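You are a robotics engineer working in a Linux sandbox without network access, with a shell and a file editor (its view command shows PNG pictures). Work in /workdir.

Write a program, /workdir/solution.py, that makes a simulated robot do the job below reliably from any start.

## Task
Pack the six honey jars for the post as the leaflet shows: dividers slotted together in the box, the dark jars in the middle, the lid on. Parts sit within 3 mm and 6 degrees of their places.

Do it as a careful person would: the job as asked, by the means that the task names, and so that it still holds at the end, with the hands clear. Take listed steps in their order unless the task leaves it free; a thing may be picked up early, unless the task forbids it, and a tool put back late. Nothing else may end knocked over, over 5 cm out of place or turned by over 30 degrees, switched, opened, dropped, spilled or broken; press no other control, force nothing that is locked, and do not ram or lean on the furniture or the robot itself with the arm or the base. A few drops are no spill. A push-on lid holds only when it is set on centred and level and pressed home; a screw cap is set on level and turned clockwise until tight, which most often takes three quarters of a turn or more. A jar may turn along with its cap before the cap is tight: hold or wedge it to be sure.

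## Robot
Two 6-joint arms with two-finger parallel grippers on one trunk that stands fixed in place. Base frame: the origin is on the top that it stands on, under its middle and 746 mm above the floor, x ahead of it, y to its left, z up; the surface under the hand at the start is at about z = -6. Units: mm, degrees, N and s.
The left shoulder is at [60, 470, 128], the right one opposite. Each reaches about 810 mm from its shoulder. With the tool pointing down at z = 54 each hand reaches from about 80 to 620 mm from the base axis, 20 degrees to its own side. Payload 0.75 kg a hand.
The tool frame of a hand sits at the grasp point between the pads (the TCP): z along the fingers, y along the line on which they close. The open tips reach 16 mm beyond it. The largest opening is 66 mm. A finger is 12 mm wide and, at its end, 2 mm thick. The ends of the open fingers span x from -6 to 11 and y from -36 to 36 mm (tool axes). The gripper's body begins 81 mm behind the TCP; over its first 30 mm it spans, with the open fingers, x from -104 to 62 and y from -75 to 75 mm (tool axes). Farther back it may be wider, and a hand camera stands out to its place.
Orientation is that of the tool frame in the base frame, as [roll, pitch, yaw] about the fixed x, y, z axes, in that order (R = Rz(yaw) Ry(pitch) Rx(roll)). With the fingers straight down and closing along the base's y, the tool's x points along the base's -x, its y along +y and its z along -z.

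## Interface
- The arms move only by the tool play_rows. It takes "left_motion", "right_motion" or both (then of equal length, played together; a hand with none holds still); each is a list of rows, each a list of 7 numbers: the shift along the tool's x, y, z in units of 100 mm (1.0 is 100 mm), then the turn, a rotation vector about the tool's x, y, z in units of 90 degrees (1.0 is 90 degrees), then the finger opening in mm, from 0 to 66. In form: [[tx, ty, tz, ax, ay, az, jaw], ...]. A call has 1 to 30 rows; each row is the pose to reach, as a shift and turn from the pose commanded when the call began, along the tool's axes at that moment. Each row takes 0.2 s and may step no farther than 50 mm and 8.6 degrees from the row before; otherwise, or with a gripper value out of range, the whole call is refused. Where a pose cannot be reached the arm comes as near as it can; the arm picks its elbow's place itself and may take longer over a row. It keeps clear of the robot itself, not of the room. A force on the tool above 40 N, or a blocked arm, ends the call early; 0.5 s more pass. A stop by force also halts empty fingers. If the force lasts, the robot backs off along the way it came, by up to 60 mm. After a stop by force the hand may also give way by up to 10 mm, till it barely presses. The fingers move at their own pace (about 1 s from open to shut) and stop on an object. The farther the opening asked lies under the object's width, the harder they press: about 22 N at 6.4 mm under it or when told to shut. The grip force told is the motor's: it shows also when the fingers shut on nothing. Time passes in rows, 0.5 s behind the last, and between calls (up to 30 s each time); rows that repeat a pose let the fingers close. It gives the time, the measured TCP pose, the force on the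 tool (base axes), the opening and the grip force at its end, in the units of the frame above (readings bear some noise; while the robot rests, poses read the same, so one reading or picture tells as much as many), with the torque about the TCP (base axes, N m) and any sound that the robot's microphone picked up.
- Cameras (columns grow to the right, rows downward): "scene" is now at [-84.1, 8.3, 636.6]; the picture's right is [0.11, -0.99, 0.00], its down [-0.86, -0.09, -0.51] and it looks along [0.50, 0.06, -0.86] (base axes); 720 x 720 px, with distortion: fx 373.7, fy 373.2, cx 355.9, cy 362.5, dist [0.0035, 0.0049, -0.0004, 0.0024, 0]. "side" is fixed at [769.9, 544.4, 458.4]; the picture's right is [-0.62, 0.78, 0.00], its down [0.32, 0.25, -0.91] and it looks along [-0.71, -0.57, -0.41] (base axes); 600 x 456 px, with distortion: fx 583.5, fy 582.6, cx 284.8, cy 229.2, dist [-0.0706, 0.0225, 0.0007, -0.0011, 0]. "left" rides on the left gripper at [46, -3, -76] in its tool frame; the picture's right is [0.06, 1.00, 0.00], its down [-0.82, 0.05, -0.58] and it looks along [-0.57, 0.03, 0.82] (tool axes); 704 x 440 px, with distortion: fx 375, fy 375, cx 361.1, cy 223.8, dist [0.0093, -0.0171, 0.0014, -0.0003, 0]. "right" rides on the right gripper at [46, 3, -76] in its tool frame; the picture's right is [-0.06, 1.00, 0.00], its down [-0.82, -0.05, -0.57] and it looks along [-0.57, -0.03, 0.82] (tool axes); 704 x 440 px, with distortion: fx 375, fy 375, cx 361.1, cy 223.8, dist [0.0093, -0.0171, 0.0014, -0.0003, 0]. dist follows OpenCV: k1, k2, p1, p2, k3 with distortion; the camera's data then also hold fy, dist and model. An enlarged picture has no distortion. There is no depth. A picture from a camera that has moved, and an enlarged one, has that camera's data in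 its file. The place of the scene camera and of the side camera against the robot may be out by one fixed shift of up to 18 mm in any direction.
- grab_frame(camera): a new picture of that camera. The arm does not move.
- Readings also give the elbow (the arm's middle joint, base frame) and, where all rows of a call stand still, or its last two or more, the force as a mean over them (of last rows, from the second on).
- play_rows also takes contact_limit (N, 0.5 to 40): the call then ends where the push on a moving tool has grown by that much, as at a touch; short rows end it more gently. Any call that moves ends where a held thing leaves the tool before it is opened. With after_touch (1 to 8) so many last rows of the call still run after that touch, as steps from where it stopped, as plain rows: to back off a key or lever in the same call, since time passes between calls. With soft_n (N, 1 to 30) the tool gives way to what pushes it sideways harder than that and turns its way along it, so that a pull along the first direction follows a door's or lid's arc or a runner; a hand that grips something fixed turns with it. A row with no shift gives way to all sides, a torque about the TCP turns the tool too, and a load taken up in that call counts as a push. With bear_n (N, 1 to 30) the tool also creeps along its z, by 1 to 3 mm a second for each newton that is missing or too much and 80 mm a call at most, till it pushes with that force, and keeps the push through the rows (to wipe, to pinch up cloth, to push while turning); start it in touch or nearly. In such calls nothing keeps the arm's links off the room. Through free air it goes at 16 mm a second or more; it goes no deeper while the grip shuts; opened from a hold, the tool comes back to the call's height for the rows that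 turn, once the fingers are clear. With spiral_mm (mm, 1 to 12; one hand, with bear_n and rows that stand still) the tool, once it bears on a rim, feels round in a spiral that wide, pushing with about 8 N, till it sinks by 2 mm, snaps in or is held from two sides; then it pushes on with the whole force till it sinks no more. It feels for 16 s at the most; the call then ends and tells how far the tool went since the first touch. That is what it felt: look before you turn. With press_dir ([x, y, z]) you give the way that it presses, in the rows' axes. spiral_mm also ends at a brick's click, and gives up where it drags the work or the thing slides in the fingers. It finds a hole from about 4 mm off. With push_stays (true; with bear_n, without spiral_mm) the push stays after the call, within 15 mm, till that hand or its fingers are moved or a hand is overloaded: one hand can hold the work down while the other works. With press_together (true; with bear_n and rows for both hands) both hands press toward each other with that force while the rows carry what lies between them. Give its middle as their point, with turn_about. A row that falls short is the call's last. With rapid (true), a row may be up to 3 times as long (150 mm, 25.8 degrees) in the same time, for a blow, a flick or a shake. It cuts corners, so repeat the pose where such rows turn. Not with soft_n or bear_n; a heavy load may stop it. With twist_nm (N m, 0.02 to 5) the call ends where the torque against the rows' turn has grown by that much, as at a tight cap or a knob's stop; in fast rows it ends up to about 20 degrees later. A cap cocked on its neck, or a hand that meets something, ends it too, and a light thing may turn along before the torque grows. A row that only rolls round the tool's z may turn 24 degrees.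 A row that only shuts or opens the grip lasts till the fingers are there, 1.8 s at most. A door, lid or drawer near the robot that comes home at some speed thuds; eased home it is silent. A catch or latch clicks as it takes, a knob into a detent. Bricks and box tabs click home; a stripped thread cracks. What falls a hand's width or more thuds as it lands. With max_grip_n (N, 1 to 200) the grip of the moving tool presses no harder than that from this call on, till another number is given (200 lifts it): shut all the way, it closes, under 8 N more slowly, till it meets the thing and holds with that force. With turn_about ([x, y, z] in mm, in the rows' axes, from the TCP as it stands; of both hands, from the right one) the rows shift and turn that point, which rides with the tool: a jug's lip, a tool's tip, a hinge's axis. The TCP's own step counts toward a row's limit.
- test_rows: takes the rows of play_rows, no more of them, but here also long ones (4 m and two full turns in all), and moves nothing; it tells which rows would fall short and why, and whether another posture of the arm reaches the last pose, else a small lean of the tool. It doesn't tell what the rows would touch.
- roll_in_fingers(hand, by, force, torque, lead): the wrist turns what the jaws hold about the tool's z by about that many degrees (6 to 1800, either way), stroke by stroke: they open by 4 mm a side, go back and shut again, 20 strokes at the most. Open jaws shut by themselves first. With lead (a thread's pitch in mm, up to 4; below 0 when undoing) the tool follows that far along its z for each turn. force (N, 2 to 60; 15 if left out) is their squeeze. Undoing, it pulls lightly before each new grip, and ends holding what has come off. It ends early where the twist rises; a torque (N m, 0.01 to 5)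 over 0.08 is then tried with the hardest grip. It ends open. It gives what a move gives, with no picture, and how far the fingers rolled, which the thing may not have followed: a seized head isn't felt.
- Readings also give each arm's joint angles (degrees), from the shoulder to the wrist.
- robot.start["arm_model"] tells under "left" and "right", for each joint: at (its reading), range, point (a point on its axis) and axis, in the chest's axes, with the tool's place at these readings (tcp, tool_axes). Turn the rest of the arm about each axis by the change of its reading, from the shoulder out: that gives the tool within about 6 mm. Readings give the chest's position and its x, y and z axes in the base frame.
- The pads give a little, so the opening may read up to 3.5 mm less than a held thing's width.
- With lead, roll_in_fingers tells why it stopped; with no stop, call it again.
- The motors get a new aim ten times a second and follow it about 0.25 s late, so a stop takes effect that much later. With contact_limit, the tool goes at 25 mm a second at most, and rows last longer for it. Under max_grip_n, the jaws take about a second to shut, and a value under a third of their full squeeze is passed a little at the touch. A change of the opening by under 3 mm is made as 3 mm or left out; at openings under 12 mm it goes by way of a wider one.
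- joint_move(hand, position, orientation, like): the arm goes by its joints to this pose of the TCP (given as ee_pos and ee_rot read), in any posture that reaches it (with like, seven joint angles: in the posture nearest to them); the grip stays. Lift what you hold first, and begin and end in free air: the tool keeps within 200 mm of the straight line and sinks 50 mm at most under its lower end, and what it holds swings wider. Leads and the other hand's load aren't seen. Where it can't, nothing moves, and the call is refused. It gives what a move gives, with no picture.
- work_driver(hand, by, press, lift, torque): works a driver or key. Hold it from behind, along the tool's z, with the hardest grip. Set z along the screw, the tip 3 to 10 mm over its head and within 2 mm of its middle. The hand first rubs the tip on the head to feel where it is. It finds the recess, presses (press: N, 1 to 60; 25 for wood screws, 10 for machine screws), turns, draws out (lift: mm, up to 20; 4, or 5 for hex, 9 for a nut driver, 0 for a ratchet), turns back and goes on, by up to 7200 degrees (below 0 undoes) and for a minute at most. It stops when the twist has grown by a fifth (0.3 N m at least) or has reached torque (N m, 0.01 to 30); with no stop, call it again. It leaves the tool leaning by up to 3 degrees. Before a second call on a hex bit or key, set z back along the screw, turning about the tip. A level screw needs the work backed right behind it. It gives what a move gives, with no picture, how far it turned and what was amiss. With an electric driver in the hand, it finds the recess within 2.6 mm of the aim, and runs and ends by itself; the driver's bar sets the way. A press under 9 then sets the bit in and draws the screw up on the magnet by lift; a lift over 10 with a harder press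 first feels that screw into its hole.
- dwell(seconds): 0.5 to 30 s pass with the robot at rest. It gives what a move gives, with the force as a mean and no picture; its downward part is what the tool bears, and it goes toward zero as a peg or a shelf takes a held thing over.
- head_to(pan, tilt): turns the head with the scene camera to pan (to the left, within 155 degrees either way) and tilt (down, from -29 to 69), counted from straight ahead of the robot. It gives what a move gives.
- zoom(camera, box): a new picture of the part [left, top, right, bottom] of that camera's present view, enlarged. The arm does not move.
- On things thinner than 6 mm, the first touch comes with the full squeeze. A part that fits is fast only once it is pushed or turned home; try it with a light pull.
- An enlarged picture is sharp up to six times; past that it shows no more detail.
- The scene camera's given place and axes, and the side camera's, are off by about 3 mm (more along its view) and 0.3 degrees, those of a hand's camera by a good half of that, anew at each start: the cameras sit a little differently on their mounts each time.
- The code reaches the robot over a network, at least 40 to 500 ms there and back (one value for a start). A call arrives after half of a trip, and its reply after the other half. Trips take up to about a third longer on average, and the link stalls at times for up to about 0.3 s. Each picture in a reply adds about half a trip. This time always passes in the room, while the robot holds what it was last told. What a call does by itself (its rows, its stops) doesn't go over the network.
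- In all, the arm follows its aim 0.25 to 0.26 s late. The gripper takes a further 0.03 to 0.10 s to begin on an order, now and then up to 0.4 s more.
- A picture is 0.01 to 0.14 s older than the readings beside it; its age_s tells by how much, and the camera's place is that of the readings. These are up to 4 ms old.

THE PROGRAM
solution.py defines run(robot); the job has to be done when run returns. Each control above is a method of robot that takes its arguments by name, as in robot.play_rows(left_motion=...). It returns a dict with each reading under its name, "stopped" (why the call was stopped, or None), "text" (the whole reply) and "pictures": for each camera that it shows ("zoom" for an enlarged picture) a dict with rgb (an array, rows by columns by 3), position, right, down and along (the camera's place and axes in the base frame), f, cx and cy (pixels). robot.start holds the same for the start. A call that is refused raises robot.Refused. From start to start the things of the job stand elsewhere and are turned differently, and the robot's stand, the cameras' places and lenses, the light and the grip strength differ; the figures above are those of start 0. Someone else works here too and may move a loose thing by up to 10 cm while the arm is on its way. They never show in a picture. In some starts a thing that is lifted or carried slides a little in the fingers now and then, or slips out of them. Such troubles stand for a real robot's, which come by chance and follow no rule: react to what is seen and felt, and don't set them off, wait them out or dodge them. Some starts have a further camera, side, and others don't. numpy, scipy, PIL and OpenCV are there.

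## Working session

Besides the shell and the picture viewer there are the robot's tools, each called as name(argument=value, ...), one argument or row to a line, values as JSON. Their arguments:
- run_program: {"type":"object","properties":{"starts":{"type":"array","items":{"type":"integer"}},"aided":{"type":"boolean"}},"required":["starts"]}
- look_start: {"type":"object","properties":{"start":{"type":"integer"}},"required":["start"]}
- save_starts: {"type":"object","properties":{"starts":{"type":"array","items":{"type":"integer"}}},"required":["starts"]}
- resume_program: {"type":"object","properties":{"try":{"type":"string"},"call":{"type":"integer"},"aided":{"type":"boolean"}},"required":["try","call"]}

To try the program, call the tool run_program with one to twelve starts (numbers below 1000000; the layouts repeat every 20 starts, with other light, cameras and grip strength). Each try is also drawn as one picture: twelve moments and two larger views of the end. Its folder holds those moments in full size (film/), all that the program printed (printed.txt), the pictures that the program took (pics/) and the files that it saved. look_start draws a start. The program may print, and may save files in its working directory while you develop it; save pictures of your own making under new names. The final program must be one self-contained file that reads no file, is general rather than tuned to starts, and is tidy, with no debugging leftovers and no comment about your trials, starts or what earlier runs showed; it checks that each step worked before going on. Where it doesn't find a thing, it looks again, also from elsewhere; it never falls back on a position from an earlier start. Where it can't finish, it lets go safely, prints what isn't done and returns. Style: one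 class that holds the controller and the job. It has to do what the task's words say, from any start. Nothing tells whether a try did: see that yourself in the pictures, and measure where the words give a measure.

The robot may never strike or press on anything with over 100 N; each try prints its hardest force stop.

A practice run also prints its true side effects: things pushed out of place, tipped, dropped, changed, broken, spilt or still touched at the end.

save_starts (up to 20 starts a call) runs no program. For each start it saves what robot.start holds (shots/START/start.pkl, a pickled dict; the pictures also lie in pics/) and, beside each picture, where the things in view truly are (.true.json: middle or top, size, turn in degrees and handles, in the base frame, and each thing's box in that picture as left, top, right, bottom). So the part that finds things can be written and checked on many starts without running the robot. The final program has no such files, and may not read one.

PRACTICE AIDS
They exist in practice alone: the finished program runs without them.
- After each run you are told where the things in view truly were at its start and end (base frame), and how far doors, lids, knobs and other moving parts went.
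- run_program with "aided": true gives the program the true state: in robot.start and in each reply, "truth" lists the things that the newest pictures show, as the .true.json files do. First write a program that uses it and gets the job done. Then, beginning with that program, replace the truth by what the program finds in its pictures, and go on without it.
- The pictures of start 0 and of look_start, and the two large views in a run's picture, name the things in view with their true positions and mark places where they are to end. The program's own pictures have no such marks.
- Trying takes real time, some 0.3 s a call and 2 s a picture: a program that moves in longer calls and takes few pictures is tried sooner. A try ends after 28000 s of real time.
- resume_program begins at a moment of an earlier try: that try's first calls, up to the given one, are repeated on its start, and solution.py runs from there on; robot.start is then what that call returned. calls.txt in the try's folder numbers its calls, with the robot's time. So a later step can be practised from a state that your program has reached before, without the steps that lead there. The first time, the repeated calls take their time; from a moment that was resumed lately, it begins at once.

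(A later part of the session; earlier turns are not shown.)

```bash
            view.clear[:] = True
            self.remember("fingers", self.pose[hand], hand, fingers_shape(self.width(hand), arm.mount[:3, 3]))
            if self.fit([(view, ["fingers"])], {"fingers": [2, 2, 2, 0, 0, 0]})[hand, "fingers"][0] > 0.6:
                arm.mount = inverse(self.pose["fingers"]) @ arm.mount
            self.forget("fingers")
            view, expected = self.view_of(picture, hand), self.pose[hand]
            doubt = self.hand_doubt(hand)
            quality = self.fit([(view, list(self.shape))], {hand: doubt}, tries=160)
            if self.overall(quality.values()) > 0.6 and quality[hand, "box"][1] > 40:
                self.learn_error(hand, doubt)
                arm.calibrated = True
                return
            self.pose[hand] = expected
        raise RuntimeError(f"the {hand} hand's camera does not find the box")

    @staticmethod
    def overall(qualities):
        """Share of matched samples among the things that were found at all."""
        found = [(share, count) for share, count in qualities if count]
        return sum(count for _, count in found) / max(1, sum(count / share for share, count in found))

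    def look_at_part(self, hand, name):
        """Refines the poses of the hand and of the loose part under it."""
        view, doubt, expected = self.hand_view(hand), self.hand_doubt(hand), self.pose[hand]
        kind = kind_of(name)
        loose = [1, 0.7, 0.5, 0.7, 0.2, 0.4] if kind in CARDS else [1.5, 1.5, 1.5, 0.3, 0.3, 0.5 * (kind == "lid")]
        share, count = self.fit([(view, list(self.shape))], {hand: doubt, name: loose})[hand, name]
        if share < 0.5 or count < 12:
            self.pose[hand] = expected
            raise RuntimeError(f"the {kind} part is no longer where it was seen")
        self.learn_error(hand, doubt)

    def look_at_load(self, hand, name, slip=1.0):
        """Refines the poses of the box, the hand and the part in it, from both cameras."""
        self.check_grip(hand, name)
        names = [n for n in self.shape if n == "box" or self.holder[n]]
        sightings = [(self.hand_view(hand), names), (self.box_view(), names)]
        doubt, before = self.hand_doubt(hand), dict(self.pose)
        grip = np.array([2, 0.4, 2, 0.3, 2, 0.3] if kind_of(name) not in JARS else [2, 1, 2, 1, 2, 0])
        for moved, slid in ((1, slip), (8, 4)):
            free = {hand: doubt, name: grip * [slid, 1, slid, 1, slid, 1],
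                    "box": [moved, moved, 0.1, 0.03, 0.03, 0.7 * moved]}
            quality = self.fit(sightings, free, tries=24 if moved == 1 else 80)
            box, part = (self.overall([quality[hand, n], quality["scene", n]]) for n in ("box", name))
            if box > 0.6 and part > 0.5:
                self.learn_error(hand, doubt)
                return
            self.pose.update(before)
        raise RuntimeError("the box has moved" if box <= 0.6 else f"the {name} has shifted in the fingers")

    # ------------------------------------------------------------ handling parts

    def check_grip(self, hand, name):
        size = {"long": CARD_T, "short": CARD_T, "lid": FIN_T}.get(kind_of(name), 2 * CAP_R)
        self.log("grip", self.width(hand), self.reading[f"{hand}_grip_force"])  # DEV
        if not max(size - 4.5, 0.4) < self.width(hand) < size + 3:
            raise RuntimeError(f"the {hand} hand does not hold the {name}")

    def strain(self, hand, poses):
        """Cost of working at tool poses: grows near the arm's limits and near the trunk."""
        cost = 0.0
        for pose in poses:
            joints = self.joints_for(hand, pose)
            if joints is None:
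                return np.inf
            trunk = apply(inverse(pose), np.arange(60, 400, 20)[:, None] * Z)
            room = min(np.linalg.norm(trunk - np.clip(trunk, *part), axis=1).min() for part in HAND_BLOCKS)
            cost = max(cost, 2 * max(0, 42 - joints[ELBOW]) + max(0, abs(joints[WRIST_ROLL]) - 60) / 8
                       + max(0, 55 - room))
        return cost

    def plan(self, name, place):
        """Chooses the hand, its grip (a tool pose in the part's frame) and the part's turn in the box."""
        kind, source = kind_of(name), self.world(name)
        if kind in JARS:
            grips = [(fingers_down([0, 0, JAR_H + 2], h), 0) for h in range(0, 360, 30)]
        else:
            height = FIN_TOP - 4 if kind == "lid" else CARD_H - 1
            grips = [(fingers_down([x, 0, height], h) @ frame(rotation=turn(Y * lean)), abs(lean) + (x * (90 - h) > 0))
                     for x in ((-18, 18) if kind == "short" else (0,)) for h in (0, 180)
                     for lean in (0, 10, -10, 20, -20)]
        options = []
        for hand in HANDS:
            for grip, cost in grips:
                cost += self.strain(hand, [source @ grip, raised(source @ grip, 70)])
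                if np.isinf(cost):
                    continue
                spins = np.arange(45, 360, 90) - yaw_of(grip) if kind in JARS else (0, 180)
                for spin in spins:
                    seat = PLACES[place] @ upright([0, 0, 0], spin)
                    end = self.pose["box"] @ seat @ grip
                    swing = abs(wrapped(yaw_of(end) - yaw_of(source @ grip))) / 60
                    options.append((cost + swing + self.strain(hand, [end, raised(end, CLEARANCE[kind])]),
                                    len(options), hand, grip, seat))
        if not options or np.isinf(min(options)[0]):
            raise RuntimeError(f"no hand reaches both the {place} and its place")
        self.log("plan", place, min(options)[:3], yaw_of(source @ min(options)[3]) + 180, tilt_of(min(options)[3]))  # DEV
        return min(options)[2:]

    def pick(self, hand, name, grip, place):
        """Takes a loose part; from then on it goes by the name of its place."""
        kind = kind_of(name)
        opening = 58 if kind in JARS else 24 if kind == "lid" else 14
        above = raised(self.world(name) @ grip, 55)
        self.move(hand, raised(above, max(0, self.level() + 125 - above[2, 3])), above, jaw=max(opening, 36))
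        self.look_at_part(hand, name)
        self.move(hand, raised(self.world(name) @ grip, 24), jaw=opening, pace=15)
        self.settle(hand, raised(self.world(name) @ grip, 24), [1.5, 1, 3, 1, 1, 1])
        self.look_at_part(hand, name)
        self.move(hand, self.world(name) @ grip, pace=8)
        if not self.settle(hand, self.world(name) @ grip, [1, 0.6, 1, 0.7, 0.7, 0.7], rounds=6):
            if np.linalg.norm(step_between(self.pose[hand], self.world(name) @ grip)[:3]) > 3:
                raise RuntimeError(f"the fingers do not get round the {place}")
        self.set_jaw(hand, 0)
        self.remember(place, self.world(name), hand)
        self.pose[place][1, 3] = 0
        self.forget(name)
        self.check_grip(hand, place)

    def tool_for(self, name, seat, height):
        """The tool pose that holds a part `height` over its seat in the box."""
        return self.pose["box"] @ raised(seat, height) @ inverse(self.pose[name])

    def carry(self, hand, name, seat):
        kind = kind_of(name)
        rise = self.level() + (66 if kind in CARDS else 88) - self.world(name)[2, 3]
        start, end = raised(self.pose[hand], rise), self.tool_for(name, seat, CLEARANCE[kind])
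        self.move(hand, raised(self.pose[hand], 20), pace=8, free_air=False)
        self.check_grip(hand, name)
        way = [start, raised(end, max(0, start[2, 3] - end[2, 3])), end]
        self.move(hand, *(pose for pose in way if self.joints_for(hand, pose) is not None), pace=25)

    def miss(self, name, seat):
        return step_between(self.pose["box"] @ seat, self.world(name))

    def insert(self, hand, name, seat):
        """Lines a held part up just over the rim, feels it in and takes it down to its seat."""
        kind = kind_of(name)
        rim = BOX_H - seat[2, 3]
        fine = [0.6, 0.25, 1.0, 0.8, 0.5, 0.2] if kind in CARDS else [0.5, 0.5, 1.2, 0.6, 0.6, 0.4 if kind == "lid" else 3]
        self.look_at_load(hand, name, slip=2)
        if kind not in CARDS:
            self.settle(hand, self.pose["box"] @ raised(seat, CLEARANCE[kind]), [1.5, 1.5, 3, 1.5, 1.5, 2], name)
        for attempt in range(5):
            self.move(hand, self.tool_for(name, seat, rim + 6), pace=8)
            self.look_at_load(hand, name)
            self.settle(hand, self.pose["box"] @ raised(seat, rim + 2.5), fine, name)
            self.move(hand, self.tool_for(name, seat, rim - 8), pace=2, free_air=False)
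            self.log("entered", self.miss(name, seat), self.reading[f"{hand}_wrist_force"])  # DEV
            self.look_at_load(hand, name)
            miss = self.miss(name, seat)
            self.log("seen", miss)  # DEV
            if miss[2] < rim - 4 and np.abs(miss[3:5]).max() < 2.5:
                break
        else:
            raise RuntimeError(f"the {name} does not go in")
        self.move(hand, self.tool_for(name, seat, 0), pace=4, free_air=False)
        self.log("down", self.miss(name, seat), self.reading[f"{hand}_wrist_force"])  # DEV
        self.move(hand, self.tool_for(name, seat, -5), pace=4, free_air=False)
        self.log("pressed", self.miss(name, seat), self.reading[f"{hand}_wrist_force"])  # DEV

    def release(self, hand, name):
        """Stops pressing, opens the fingers a little and draws them out upward."""
        self.drive(hand, [self.arm[hand].joints], free_air=False)
        self.remember(name, self.world(name), "box")
        self.set_jaw(hand, self.width(hand) + 11)
        self.move(hand, raised(self.pose[hand], 28), pace=10, free_air=False)
        self.retreat(hand)

    def retreat(self, hand):
        """Lifts the hand over everything, drawing it towards its shoulder where it must."""
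        pose = raised(self.pose[hand], max(0, self.level() + 135 - self.pose[hand][2, 3]))
        inward = unit((self.arm[hand].points[0] - pose[:3, 3]) * [1, 1, 0])
        for back in range(0, 100, 10):
            if self.joints_for(hand, frame(inward * back) @ pose) is not None:
                self.move(hand, frame(inward * back) @ pose)
                return

    def pack(self, place):
        kind = kind_of(place)
        if kind in JARS:
            names = [name for jar in JARS for name in self.find_jars(
                jar, sum(kind_of(p) == jar and p not in self.packed for p in PLACES))]
        else:
            names = self.find_lid() + self.find_cards()
        names = [name for name in names if kind_of(name) == kind]
        if not names:
            raise RuntimeError(f"the {place} is not to be seen")
        hand, grip, seat = self.plan(names[0], place)
        if not self.arm[hand].calibrated:
            self.calibrate(hand)
            hand, grip, seat = self.plan(names[0], place)
        self.pick(hand, names[0], grip, place)
        self.carry(hand, place, seat)
        self.insert(hand, place, seat)
        self.release(hand, place)

    def run(self):
        for _ in range(12):
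            self.survey()
            missing = [place for place in PLACES if place not in self.packed]
            if not missing:
                print("DONE")
                return
            self.log("=====", missing[0])  # DEV
            self.pack(missing[0])


def run(robot):
    HoneyPacker(robot).run()
EOF
python3 - <<'EOF'
p='/workdir/src/40_see.py';s=open(p).read()
s=s.replace("rotation, positions):","rotation, positions, patches=None):").replace("for spot in SHAPES[kind].patches:","for spot in SHAPES[kind].patches[:patches]:")
open(p,'w').write(s)
p='/workdir/src/10_shapes.py';s=open(p).read()
s=s.replace('''

def kind_of''','''# How far over its place a part arrives, clear of all that is in the box by then.
CLEARANCE = {"long": 55, "short": 55, "dark": 80, "light": 80, "lid": 60}


def kind_of''')
open(p,'w').write(s)
EOF
cat > dev/tail.py <<'EOF'


# ---- development logging
import pickle, traceback, time
np.set_printoptions(precision=2, suppress=True, linewidth=200)
_LOG, _FITS, _PICS = [], [], []
def _log(self, *a):
    _LOG.append(f"[{getattr(self.robot,'n',0)} {self.reading['time_s']:.0f}] " + " ".join(" ".join((f"{x:.2f}" if isinstance(x, float) else str(x)).split()) for x in a))
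HoneyPacker.log = _log
_fit, _view = HoneyPacker.fit, HoneyPacker.view_of
def _view2(self, picture, hand=None):
    v = _view(self, picture, hand); v.n = getattr(self.robot,'n',0); v.white = self.white[hand or 'scene']; return v
def _fit2(self, sightings, free, tries=24):
    before = dict(self.pose)
    q = _fit(self, sightings, free, tries)
    _FITS.append(dict(before=before, after=dict(self.pose), holder=dict(self.holder), free=free, tries=tries,
        views=[({**{k: x for k, x in vars(v).items() if k not in ('image', 'maps', 'clear')}, 'clear': cv2.imencode('.png', v.clear.astype(np.uint8))[1]}, list(n)) for v, n in sightings]))
    self.log(f"fit#{len(_FITS)-1}", " ".join(f"{k[0][0]}:{''.join(w[:2] for w in k[1].split())}={v[0]:.2f}/{v[1]}" for k, v in q.items() if v[1] or k[1] in free),
             *(f"{n}{step_between(before[n], self.pose[n]).round(1)}" for n in free))
    return q
HoneyPacker.fit, HoneyPacker.view_of = _fit2, _view2
class _R:
    def __init__(s, r):
        s.r, s.n, s.start, s.Refused, s.truth = r, 0, r.start, r.Refused, {}
    def __getattr__(s, k):
        def f(**a):
            s.n += 1
            out = getattr(s.r, k)(**a)
            extra = {x: y for x, y in out.items() if x not in s.start and 'allow' not in x and x not in ('truth','pictures')} if k == 'play_rows' else None
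            if out.get('stopped') or extra: _LOG.append(f"[{s.n}] !! {out.get('stopped')} {extra}")
            for t in out.get('truth') or []:
                key = (t['name'], *t['centre'], t.get('yaw'), t.get('tilt'))
                if key not in s.truth and 'shirt' not in key[0] and k != 'play_rows':
                    s.truth[key] = 1; _LOG.append(f"[{s.n}] truth {key}")
            return out
        return f
_print = print
def print(*a):
    _LOG.append("PRINT " + " ".join(map(str, a))); _print(*a)
def run(robot):
    t0 = time.time(); c0 = time.process_time()
    try:
        HoneyPacker(_R(robot)).run()
    except Exception:
        _LOG.append(traceback.format_exc()); _print(traceback.format_exc()[-200:])
    _print(f"real {time.time()-t0:.0f} cpu {time.process_time()-c0:.0f}")
    open('log.txt', 'w').write("\n".join(_LOG) + "\n"); pickle.dump(_FITS, open('fits.pkl', 'wb'))
EOF
cat > dev/build.sh <<'EOF'
#!/bin/bash
# build.sh dev|final
cd /workdir
if [ "$1" = final ]; then cat src/*.py | grep -v '# DEV$' > solution.py; else cat src/*.py dev/tail.py > solution.py; fi
python3 -c "import ast;ast.parse(open('solution.py').read())"
EOF
chmod +x dev/build.sh
cat >> dev/dbg.py <<'EOF'
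HoneyPacker.log=lambda s,*a:None
def loadfit(run,i,when='after'):
    d=glob.glob(f'/workdir/runs/{run}*')[0];F=pickle.load(open(d+'/fits.pkl','rb'))[i]
    P=HoneyPacker.__new__(HoneyPacker);P.random=np.random.default_rng(0)
    P.pose=dict(F[when]);P.holder=F['holder'];P.shape={n:SHAPES[kind_of(n)] for n in P.holder if kind_of(n) in SHAPES};S=[]
    for v,n in F['views']:
        v=SimpleNamespace(**v);v.clear=cv2.imdecode(v.clear,0)>0;v.maps={}
        v.image=(np.asarray(Image.open(glob.glob(f'{d}/pics/{v.n:03d}_*.png')[0]).convert('RGB'))/v.white).astype(np.float32);S.append((v,[x for x in n if x in P.shape]))
    return P,S,F
if __name__=='__main__':
    ims=[]
    for i in sys.argv[3:]:
        P,S,F=loadfit(sys.argv[1],int(i));ims+=[overlay(P,v,n) for v,n in S]
    ims.sort(key=lambda i:-i.shape[0]);n=min(len(ims),2 if len(ims) in(2,4) else 3)
    rows=[np.hstack([np.pad(i,((0,ims[k].shape[0]-i.shape[0]),(0,720-i.shape[1]),(0,0))) for i in ims[k:k+n]]) for k in range(0,len(ims),n)]
    mont([np.vstack([np.pad(r,((0,0),(0,720*n-r.shape[1]),(0,0))) for r in rows])],'/workdir/pics/m1.png',1,.75,float(sys.argv[2]))
EOF
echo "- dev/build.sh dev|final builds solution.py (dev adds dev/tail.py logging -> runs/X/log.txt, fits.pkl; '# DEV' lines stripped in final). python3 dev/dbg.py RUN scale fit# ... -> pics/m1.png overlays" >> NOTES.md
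cat > dev/t9.py <<'EOF'
from dbg import *
import json,time
for i in range(20):
    s=pickle.load(open(f'/workdir/shots/{i}/start.pkl','rb'));tr=json.load(open(f'/workdir/shots/{i}/pics/000_scene.true.json'))['things']
    P=HoneyPacker(SimpleNamespace(start=s));v=P.view_of(s['pictures']['scene']);sc=[];P.log=lambda *a:sc.append(a[-1]);t0=time.time()
    o=f'{i}';sh=None
    for kind,nm,rest,yaws,st,ap,n in(('box','honey gift box',upright([0,0,0]),range(0,180,10),7,40,2),('lid','green box lid',upright([0,0,8]),range(0,180,10),7,40,1),('board','divider board',upright([0,0,0]),range(0,180,6),8,60,2),('dark','dark honey jar',upright([0,0,8]),[0],4,35,3),('light','light honey jar',upright([0,0,8]),[0],4,35,5))+((('dark','dark honey jar',frame([-33,0,25],turn(Y*90)),range(0,360,20),4,35,3),) if i==6 else ()):
        sc.clear();C=P.candidates(v,kind,rest,yaws,st,ap,n);o+=' |'+kind
        for c,x in zip(C,sc):
            m=apply(c,Z*33)[:2];t=min((t for t in tr if t['name']==nm),key=lambda t:np.linalg.norm(m-t['centre'][:2]))
            if sh is None:sh=m-t['centre'][:2]
            o+=' %.2f@%.0f'%(x,np.linalg.norm(m-t['centre'][:2]-sh))+('/%.0f'%wrapped(yaw_of(c)-t['yaw'],180) if kind not in JARS else '')
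    print(o,'%.1fs'%(time.time()-t0))
EOF
cd dev; python3 t9.py; ./build.sh dev
```

```text
0 |box 0.71@0/-4 0.47@41/86 |lid 0.81@8/1 |board 0.63@3/1 0.34@111/1 |dark 0.75@3 0.67@1 0.44@498 |light 0.84@3 0.84@3 0.82@2 0.81@3 1.8s
1 |box 0.70@0/-4 0.48@43/86 |lid 0.78@4/1 |board 0.60@7/1 0.36@62/-89 |dark 0.76@5 0.55@4 0.42@483 |light 0.80@5 0.68@6 0.66@5 0.63@2 1.6s
2 |box 0.68@0/-1 0.50@45/89 |lid 0.83@5/2 |board 0.52@2/2 0.37@112/2 |dark 0.90@10 0.77@6 0.42@481 |light 0.81@8 0.80@8 0.75@8 0.73@4 1.7s
3 |box 0.64@0/2 0.46@41/-88 |lid 0.82@7/4 |board 0.59@9/-2 0.40@65/88 |dark 0.79@6 0.73@9 0.46@484 |light 0.84@7 0.80@6 0.78@4 0.66@7 1.7s
4 |box 0.66@0/-4 0.46@41/-84 |lid 0.74@9/4 |board 0.55@11/-2 0.35@83/-2 |dark 0.73@6 0.70@5 0.46@474 |light 0.83@3 0.81@5 0.79@6 0.71@5 1.6s
5 |box 0.65@0/-3 0.48@43/87 |lid 0.75@11/3 |board 0.54@6/-1 0.33@62/89 |dark 0.83@9 0.69@7 0.38@521 |light 0.85@6 0.77@7 0.74@4 0.74@5 0.09@228 1.6s
6 |box 0.62@0/5 0.46@41/85 |lid 0.80@4/3 |board 0.47@5/3 0.33@109/3 |dark 0.70@6 0.44@458 0.39@470 |light 0.84@6 0.81@7 0.79@5 0.76@8 |dark 0.76@21 0.69@28 0.62@5 3.0s
7 |box 0.65@0/1 0.42@63/1 |lid 0.73@4/3 |board 0.63@3/-1 0.33@401/59 |dark 0.83@4 0.70@3 0.35@511 |light 0.83@1 0.83@2 0.82@1 0.74@1 0.12@184 1.5s
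8 |box 0.60@0/-2 0.49@41/88 |lid 0.72@11/1 |board 0.61@6/1 0.35@57/-89 |dark 0.86@7 0.51@487 0.38@488 |light 0.82@12 0.82@9 0.77@10 0.45@12 1.5s
9 |box 0.67@0/5 0.44@526/25 |lid 0.82@7/3 |board 0.50@8/3 0.33@107/3 |dark 0.68@6 0.49@12 0.36@491 |light 0.85@6 0.81@6 0.76@8 0.76@6 1.7s
10 |box 0.70@0/-4 0.48@43/-84 |lid 0.72@5/5 |board 0.54@2/-1 0.36@347/-79 |dark 0.85@6 0.82@12 0.45@496 |light 0.86@6 0.83@6 0.76@5 0.75@4 1.6s
11 |box 0.61@0/-2 0.48@45/88 |lid 0.77@11/1 |board 0.56@15/-1 0.36@86/83 |dark 0.79@12 0.74@9 0.45@489 |light 0.80@9 0.73@12 0.69@11 0.64@10 0.09@153 1.6s
12 |box 0.74@0/-1 0.49@41/89 |lid 0.81@5/-1 |board 0.56@5/-1 0.35@83/89 |dark 0.82@5 0.74@5 0.46@497 |light 0.78@4 0.77@7 0.75@7 0.71@3 1.6s
13 |box 0.76@0/-2 0.49@43/88 |lid 0.75@4/2 |board 0.49@11/-2 0.31@400/76 |dark 0.92@7 0.81@2 0.38@533 |light 0.81@4 0.77@3 0.76@6 0.73@2 1.7s
14 |box 0.74@0/3 0.49@44/-87 |lid 0.76@4/-1 |board 0.56@6/-1 0.40@110/-1 |dark 0.82@9 0.67@5 0.45@483 |light 0.81@7 0.78@9 0.77@7 0.65@6 1.6sTraceback (most recent call last):
  File "/workdir/dev/t9.py", line 10, in <module>
    m=apply(c,Z*33)[:2];t=min((t for t in tr if t['name']==nm),key=lambda t:np.linalg.norm(m-t['centre'][:2]))
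                          ~~~^^^^^^^^^^^^^^^^^^^^^^^^^^^^^^^^^^^^^^^^^^^^^^^^^^^^^^^^^^^^^^^^^^^^^^^^^^^^^^^^^
ValueError: min() iterable argument is empty
```

```bash
cd /workdir; ls; wc -l src/*.py; cat dev/build.sh; cat dev/tail.py
```

```text
dev
pics
runs
shots
solution.py
src
start0
  153 src/00_head.py
  185 src/10_shapes.py
   14 src/20_class.py
  213 src/25_arm.py
  172 src/30_fit.py
  204 src/40_see.py
  243 src/50_job.py
 1184 total
#!/bin/bash
# build.sh dev|final
cd /workdir
if [ "$1" = final ]; then cat src/*.py | grep -v '# DEV$' > solution.py; else cat src/*.py dev/tail.py > solution.py; fi
python3 -c "import ast;ast.parse(open('solution.py').read())"


# ---- development logging
import pickle, traceback, time
np.set_printoptions(precision=2, suppress=True, linewidth=200)
_LOG, _FITS, _PICS = [], [], []
def _log(self, *a):
    _LOG.append(f"[{getattr(self.robot,'n',0)} {self.reading['time_s']:.0f}] " + " ".join(" ".join((f"{x:.2f}" if isinstance(x, float) else str(x)).split()) for x in a))
HoneyPacker.log = _log
_fit, _view = HoneyPacker.fit, HoneyPacker.view_of
def _view2(self, picture, hand=None):
    v = _view(self, picture, hand); v.n = getattr(self.robot,'n',0); v.white = self.white[hand or 'scene']; return v
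def _fit2(self, sightings, free, tries=24):
    before = dict(self.pose)
    q = _fit(self, sightings, free, tries)
    _FITS.append(dict(before=before, after=dict(self.pose), holder=dict(self.holder), free=free, tries=tries,
        views=[({**{k: x for k, x in vars(v).items() if k not in ('image', 'maps', 'clear')}, 'clear': cv2.imencode('.png', v.clear.astype(np.uint8))[1]}, list(n)) for v, n in sightings]))
    self.log(f"fit#{len(_FITS)-1}", " ".join(f"{k[0][0]}:{''.join(w[:2] for w in k[1].split())}={v[0]:.2f}/{v[1]}" for k, v in q.items() if v[1] or k[1] in free),
             *(f"{n}{step_between(before[n], self.pose[n]).round(1)}" for n in free))
    return q
HoneyPacker.fit, HoneyPacker.view_of = _fit2, _view2
class _R:
    def __init__(s, r):
        s.r, s.n, s.start, s.Refused, s.truth = r, 0, r.start, r.Refused, {}
    def __getattr__(s, k):
        def f(**a):
            s.n += 1
            out = getattr(s.r, k)(**a)
            extra = {x: y for x, y in out.items() if x not in s.start and 'allow' not in x and x not in ('truth','pictures')} if k == 'play_rows' else None
            if out.get('stopped') or extra: _LOG.append(f"[{s.n}] !! {out.get('stopped')} {extra}")
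            for t in out.get('truth') or []:
                key = (t['name'], *t['centre'], t.get('yaw'), t.get('tilt'))
                if key not in s.truth and 'shirt' not in key[0] and k != 'play_rows':
                    s.truth[key] = 1; _LOG.append(f"[{s.n}] truth {key}")
            return out
        return f
_print = print
def print(*a):
    _LOG.append("PRINT " + " ".join(map(str, a))); _print(*a)
def run(robot):
    t0 = time.time(); c0 = time.process_time()
    try:
        HoneyPacker(_R(robot)).run()
    except Exception:
        _LOG.append(traceback.format_exc()); _print(traceback.format_exc()[-200:])
    _print(f"real {time.time()-t0:.0f} cpu {time.process_time()-c0:.0f}")
    open('log.txt', 'w').write("\n".join(_LOG) + "\n"); pickle.dump(_FITS, open('fits.pkl', 'wb'))
```

```bash
cd /workdir; cat src/00_head.py src/10_shapes.py src/20_class.py
```

```text
"""Packs six honey jars into a gift box: dividers, dark jars, light jars, lid.

The arms are too soft to be trusted blind, so every part, and each hand, is located by
fitting the edges of its known shape to camera pictures. All poses live in the frame of
the scene camera ("world"); a running estimate of each arm's error maps them to the
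frame of the motor readings. Units: mm, degrees, N.
"""
from types import SimpleNamespace

import cv2
import numpy as np
from scipy.ndimage import gaussian_filter1d
from scipy.spatial.transform import Rotation

X, Y, Z = np.eye(3)
HANDS = ("left", "right")
SIDE = {"left": 1, "right": -1}

# The parts. Each has its origin in the middle of its underside and its length along x.
BOX_L, BOX_W, BOX_H = 167.0, 115.0, 40.0
WALL, LINER, FLOOR, GROOVE, PITCH = 3.0, 4.0, 3.0, 4.2, 52.0
LONG_L, SHORT_L, CARD_T, CARD_H = 159.0, 107.0, 3.0, 36.0
LID_L, LID_W, LID_H, FIN_L, FIN_T, FIN_TOP = 177.0, 125.0, 49.0, 90.0, 6.0, 77.0
JAR_R, JAR_H, CAP_R, CAP_H = 23.0, 66.0, 19.2, 13.0
BOARD_L, BOARD_W, BOARD_T, RACK_PITCH = 200.0, 290.0, 8.0, 50.0

# How the inner side of an edge differs from the outer, as weights on the log of R, G, B.
WARMER = np.array([1.0, 0.0, -1.0]) / 0.3
GREENER = np.array([-1.0, 1.0, 0.0]) / 0.3
BRIGHTER = np.ones(3) / 3 / 0.18
DARKER = -BRIGHTER
UNLIKE = np.zeros(3)

# Colours relative to the grey top: mean and spread of log brightness, log R/B and log G/R.
COLOURS = {
    "card": ((-0.5, 0.88, -0.31), (0.8, 0.2, 0.08)),
    "wood": ((-0.25, 0.5, -0.18), (0.6, 0.12, 0.08)),
    "green": ((-0.9, -0.05, 0.39), (0.8, 0.25, 0.15)),
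    "gold": ((0.0, 1.15, -0.2), (0.6, 0.25, 0.08)),
    "black": ((-0.9, -0.04, 0.0), (0.45, 0.15, 0.08)),
    "label": ((-0.35, 0.33, -0.11), (0.35, 0.15, 0.08)),
    "amber": ((-0.75, 1.45, -0.46), (0.5, 0.45, 0.12)),
    "brown": ((-1.3, 0.5, -0.28), (0.5, 0.4, 0.18)),
    "grey": ((-0.1, 0.0, 0.0), (0.7, 0.15, 0.08)),
}

# The hand, in tool axes. A finger's y counts from its pad.
FINGER_WEDGE = np.array([[7, 0, 17], [7, 2, 16], [-2, 0, 17], [16, 25, -32], [16, 6, -32], [-27, 7, -52],
                         [-2, 20, -55]], float)
FINGER_KNUCKLE = np.array([[23, 8, -43], [23, 27, -42], [20, 34, -44], [14, 36, -47], [1, 39, -57],
                           [3, 7, -57]], float)
FINGER_OUTLINE = (((7.3, 3.0, 17.8), (14.7, 18.6, -18.5), X),
                  ((-2.1, 0.1, 16.7), (-23.2, 5.9, -41.9), -Y),
                  ((5.7, 0.1, 16.8), (-2.6, 0.1, 16.7), -Y))
HAND_BLOCKS = (((-32, -78, -112), (32, 78, -68)), ((-45, -40, -215), (35, 40, -100)),
               ((-112, -25, -160), (-30, 25, -85)), ((30, -14, -112), (64, 14, -76)))
JOINTS = [0, 1, 3, 4, 5, 6]
SHOULDER, ELBOW, WRIST_ROLL = 1, 2, 5
STRETCHED = 20.0  # elbow angle under which the arm counts as out of reach
OPEN = 66.0
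ROW_UNITS = np.array([100, 100, 100, 90, 90, 90])
REMAINDER = np.array([0.8, 0.8, 0.8, 0.25, 0.25, 0.25])  # pose error that the arm model leaves


# ---------------------------------------------------------------- geometry

def turn(vector):
    """Rotation matrix of a rotation vector in degrees."""
    return cv2.Rodrigues(np.radians(np.array(vector, float)))[0]


def turn_vector(matrix):
    return Rotation.from_matrix(matrix).as_rotvec(degrees=True)


def frame(position=(0, 0, 0), rotation=None):
    pose = np.eye(4)
    pose[:3, 3] = position
    if rotation is not None:
        pose[:3, :3] = rotation
    return pose


def upright(position, yaw=0.0):
    return frame(position, turn(Z * yaw))


def fingers_down(position, heading=0.0):
    """Tool pose with the fingers down and the hand camera looking along `heading`."""
    return frame(position, turn(Z * heading) @ np.diag([-1.0, 1.0, -1.0]))


def inverse(pose):
    return frame(-pose[:3, :3].T @ pose[:3, 3], pose[:3, :3].T)


def apply(pose, points):
    return np.asarray(points, float) @ pose[:3, :3].T + pose[:3, 3]


def raised(pose, height):
    return frame(Z * height) @ pose


def stepped(pose, step):
    """`pose` after a shift and turn (six numbers) along its own axes."""
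    return pose @ frame(step[:3], turn(step[3:]))


def step_between(start, end):
    change = inverse(start) @ end
    return np.r_[change[:3, 3], turn_vector(change[:3, :3])]


def gap_between(start, end):
    """Shift and turn from one pose to another, along the axes they are given in."""
    return np.r_[end[:3, 3] - start[:3, 3], turn_vector(end[:3, :3] @ start[:3, :3].T)]


def yaw_of(pose):
    return np.degrees(np.arctan2(pose[1, 0], pose[0, 0]))


def tilt_of(pose):
    return np.degrees(np.arccos(np.clip(pose[2, 2], -1, 1)))


def wrapped(angle, period=360.0):
    return (angle + period / 2) % period - period / 2


def unit(vectors):
    return vectors / np.maximum(np.linalg.norm(vectors, axis=-1, keepdims=True), 1e-9)


def dot(a, b):
    return np.sum(a * b, axis=-1)


def corners(low, high):
    return np.array([[x, y, z] for x in (low[0], high[0]) for y in (low[1], high[1])
                     for z in (low[2], high[2])], float)


def hits_block(origin, ends, low, high):
    """Which of the segments from `origin` to `ends` pass through an axis-aligned block."""
    way = ends - origin
    way = np.where(np.abs(way) < 1e-9, 1e-9, way)
    a, b = (low - origin) / way, (high - origin) / way
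    enter, leave = np.minimum(a, b).max(1), np.maximum(a, b).min(1)
    return (enter < leave) & (enter < 1) & (leave > 0)


# ---------------------------------------------------------------- shapes

def edge(start, end, face, other, crease, outline, radius=0.0, spacing=7.0):
    """Samples along the straight edge between two faces, given by their normals.

    `crease` is the contrast of `face` against `other`, and `outline` the contrast of the
    part against its background; None leaves that case out. A row holds the point, half
    the sample's length, both normals, both contrasts and the radius of the rounding.
    """
    start, end = np.array(start, float), np.array(end, float)
    count = max(1, round(np.linalg.norm(end - start) / spacing))
    half = (end - start) / count / 2
    contrasts = [np.full(3, np.nan) if c is None else c for c in (crease, outline)]
    return [np.concatenate([start + (2 * i + 1) * half, half, face, other, *contrasts, [radius]])
            for i in range(count)]


def compass(count):
    angles = np.arange(count) * 2 * np.pi / count
    return np.c_[np.cos(angles), np.sin(angles), np.zeros(count)]


def ring(height, radius, slopes, crease, outline, rounding=0.0):
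    """Samples round a circular edge; `slopes` are the elevations of its faces' normals."""
    rows = []
    for out in compass(40):
        point, half = out * radius + Z * height, np.cross(Z, out) * 1.2
        face, other = (out * np.cos(s) + Z * np.sin(s) for s in np.radians(slopes))
        rows += edge(point - half, point + half, face, other, crease, outline, rounding)
    return rows


def block_edges(length, width, height, outline, radius=0.0, spacing=7.0):
    rows = []
    for along, out, a, b in ((X, Y, length / 2, width / 2), (Y, X, width / 2, length / 2)):
        for s in (1, -1):
            p, q = s * b * out - (a - 3) * along, s * b * out + (a - 3) * along
            rows += edge(p + Z * height, q + Z * height, Z, s * out, BRIGHTER, outline, radius, spacing)
            rows += edge(p, q, -Z, s * out, None, outline, radius, spacing)
    for sx in (1, -1):
        for sy in (1, -1):
            corner = np.array([sx * length / 2, sy * width / 2, 0])
            rows += edge(corner + Z * 3, corner + Z * (height - 3), sx * X, sy * Y, None, outline, radius, spacing)
    return rows


def block(length, width, bottom, top, x=0.0, y=0.0):
    return (np.array([x - length / 2, y - width / 2, bottom]),
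            np.array([x + length / 2, y + width / 2, top]))


def border(length, width, height):
    """Points round a level rectangle."""
    steps = np.linspace(-0.5, 0.5, 6)[:-1]
    half = [[t * length, -width / 2] for t in steps] + [[length / 2, t * width] for t in steps]
    return np.array([[s * x, s * y, height] for x, y in half for s in (1, -1)])


def patch(points, colour, normals=Z, present=True):
    """Surface points that show a colour (or, with `present` false, must not show it)."""
    return SimpleNamespace(points=points, normals=np.broadcast_to(normals, points.shape), colour=colour,
                           present=present)


def shape(rows, blocks=(), patches=(), flanks=()):
    """A part's looks: `blocks` fill it, to hide what is behind; `flanks` are cylinder sides."""
    return SimpleNamespace(edges=np.array(rows), blocks=blocks, patches=patches, flanks=flanks)


def box_shape():
    rows = block_edges(BOX_L, BOX_W, BOX_H, WARMER, 0.6)
    blocks = [block(BOX_L, BOX_W, 0, FLOOR)]
    thick = WALL + LINER
    for s in (1, -1):
        blocks.append(block(BOX_L, thick, 0, BOX_H, y=s * (BOX_W - thick) / 2))
        blocks.append(block(thick, BOX_W, 0, BOX_H, x=s * (BOX_L - thick) / 2))
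        for along, out, reach, depth, grooves in (
                (X, s * Y, BOX_L / 2 - thick, BOX_W / 2 - thick, (-PITCH / 2, PITCH / 2)),
                (Y, s * X, BOX_W / 2 - thick, BOX_L / 2 - thick, (0.0,))):
            top = out * depth + Z * BOX_H
            stops = (-reach, *grooves, reach)
            for a, b in zip(stops, stops[1:]):
                rows += edge(top + along * (a + 5), top + along * (b - 5), Z, -out, BRIGHTER, BRIGHTER, 1.2, 10)
            for groove in grooves:
                for side in (1, -1):
                    lip = top + along * (groove + side * GROOVE / 2)
                    rows += edge(lip + out, lip + out * 3, Z, -side * along, BRIGHTER, BRIGHTER, 1.2, 1)
                    rows += edge(lip - Z * 4, lip - Z * 32, -out, -side * along, BRIGHTER, BRIGHTER, 1.2)
    patches = [patch(border(BOX_L - 8, BOX_W - 8, BOX_H), "card"),
               patch(border(BOX_L + 28, BOX_W + 28, BOX_H / 2), "card", present=False)]
    return shape(rows, blocks, patches)


def card_shape(length, notches):
    """A divider whose top edge is broken at `notches`."""
    rows = []
    stops = [-length / 2 + 2, *(n + s * (GROOVE / 2 + 2) for n in notches for s in (-1, 1)), length / 2 - 2]
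    for a, b in zip(stops[::2], stops[1::2]):
        for s in (1, -1):
            y = s * CARD_T / 2
            rows += edge([a + 1, y, CARD_H], [b - 1, y, CARD_H], Z, s * Y, BRIGHTER, UNLIKE, spacing=5)
            rows += edge([a + 1, y, 0], [b - 1, y, 0], -Z, s * Y, None, UNLIKE)
        for x, out in ((a, -X), (b, X)):
            rows += edge([x, -1, CARD_H], [x, 1, CARD_H], Z, unit(Z + out), BRIGHTER, UNLIKE, spacing=0.7)
    for sx in (1, -1):
        for sy in (1, -1):
            end = np.array([sx * length / 2, sy * CARD_T / 2, 0])
            rows += edge(end + Z * 3, end + Z * (CARD_H - 3), sx * X, sy * Y, None, UNLIKE, spacing=6)
    return shape(rows, [block(length, CARD_T, 0, CARD_H)])


def lid_shape():
    rows = block_edges(LID_L, LID_W, LID_H, GREENER, 0.6)
    for s in (1, -1):
        y = s * FIN_T / 2
        rows += edge([-30, y, FIN_TOP], [30, y, FIN_TOP], Z, s * Y, BRIGHTER, None)
    patches = [patch(border(LID_L - 10, LID_W - 10, LID_H), "green"),
               patch(border(LID_L + 40, LID_W + 40, LID_H / 2), "green", present=False)]
    return shape(rows, [block(LID_L, LID_W, 0, LID_H), block(FIN_L, FIN_T, LID_H, FIN_TOP)], patches)


def jar_shape(cap, honey, against_label):
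    rows = ring(JAR_H, CAP_R, (90, 0), None, UNLIKE, 1.2) + ring(JAR_H - CAP_H, CAP_R, (-90, 0), None, UNLIKE)
    rows += ring(34, JAR_R, (2, -2), against_label, None) + ring(14, JAR_R, (-2, 2), against_label, None)
    flanks = [(CAP_R, z) for z in (56, 59, 62)] + [(JAR_R, z) for z in range(10, 40, 5)]
    blocks = [block(a * r, b * r, 0, top) for r, top in ((JAR_R, 44), (CAP_R, JAR_H))
              for a, b in ((1.84, 0.76), (1.41, 1.41), (0.76, 1.84))]
    out = compass(12)
    patches = [patch(np.vstack([out * 15 + Z * JAR_H, out * CAP_R + Z * 60]), cap, np.vstack([[Z] * 12, out])),
               patch(out * JAR_R + Z * 24, "label", out), patch(out * JAR_R + Z * 43, honey, out)]
    return shape(rows, blocks, patches, flanks)


def board_shape():
    patches = [patch(border(BOARD_L - 12, BOARD_W - 12, BOARD_T), "grey", present=False),
               patch(border(BOARD_L - 12, BOARD_W - 12, BOARD_T), "wood"),
               patch(border(BOARD_L + 14, BOARD_W + 14, BOARD_T), "wood", present=False)]
    return shape(block_edges(BOARD_L, BOARD_W, BOARD_T, WARMER, 1.0, 14), patches=patches)


def fingers_shape(opening, eye):
    """The outline of both fingers as the hand's own camera, at `eye`, sees it."""
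    rows = []
    for mirror in (np.array([1, 1, 1]), np.array([1, -1, 1])):
        for start, end, out in FINGER_OUTLINE:
            start, end = (start + Y * opening / 2) * mirror, (end + Y * opening / 2) * mirror
            across = unit(np.cross(eye - start, end - start))
            towards = unit(np.cross(end - start, across))
            across = across * np.sign(across @ (out * mirror))
            rows += edge(start, end, unit(across + towards), unit(across - towards), None, DARKER / 2, spacing=3)
    return shape(rows)


SHAPES = {
    "box": box_shape(),
    "board": board_shape(),
    "long": card_shape(LONG_L, (-PITCH / 2, PITCH / 2)),
    "short": card_shape(SHORT_L, (0.0,)),
    "dark": jar_shape("black", "brown", DARKER),
    "light": jar_shape("gold", "amber", WARMER),
    "lid": lid_shape(),
}
CARDS, JARS = ("long", "short"), ("dark", "light")

# Where each part belongs, in the box's frame and in the leaflet's order.
PLACES = {
    "long divider": upright([0, 0, FLOOR]),
    "short divider 1": upright([-PITCH / 2, 0, FLOOR], 90),
    "short divider 2": upright([PITCH / 2, 0, FLOOR], 90),
    "dark jar 1": upright([0, PITCH / 2, FLOOR]),
    "dark jar 2": upright([0, -PITCH / 2, FLOOR]),
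    "light jar 1": upright([PITCH, PITCH / 2, FLOOR]),
    "light jar 2": upright([PITCH, -PITCH / 2, FLOOR]),
    "light jar 3": upright([-PITCH, PITCH / 2, FLOOR]),
    "light jar 4": upright([-PITCH, -PITCH / 2, FLOOR]),
    "lid on top": upright([0, 0, FLOOR + JAR_H + WALL - LID_H]),
}
# How far over its place a part arrives, clear of all that is in the box by then.
CLEARANCE = {"long": 55, "short": 55, "dark": 80, "light": 80, "lid": 60}


def kind_of(name):
    return name.split()[0]


class HoneyPacker:
    """The controller and the job. A step that goes wrong raises RuntimeError and is tried anew."""

    def __init__(self, robot):
        self.robot = robot
        self.reading = robot.start
        self.random = np.random.default_rng(0)
        self.pose, self.shape, self.holder, self.covariance = {}, {}, {}, {}
        self.white = {}
        self.overview = None
        self.packed = set()
        self.arm = {hand: self.new_arm(hand) for hand in HANDS}
        self.take_reading(robot.start)
```

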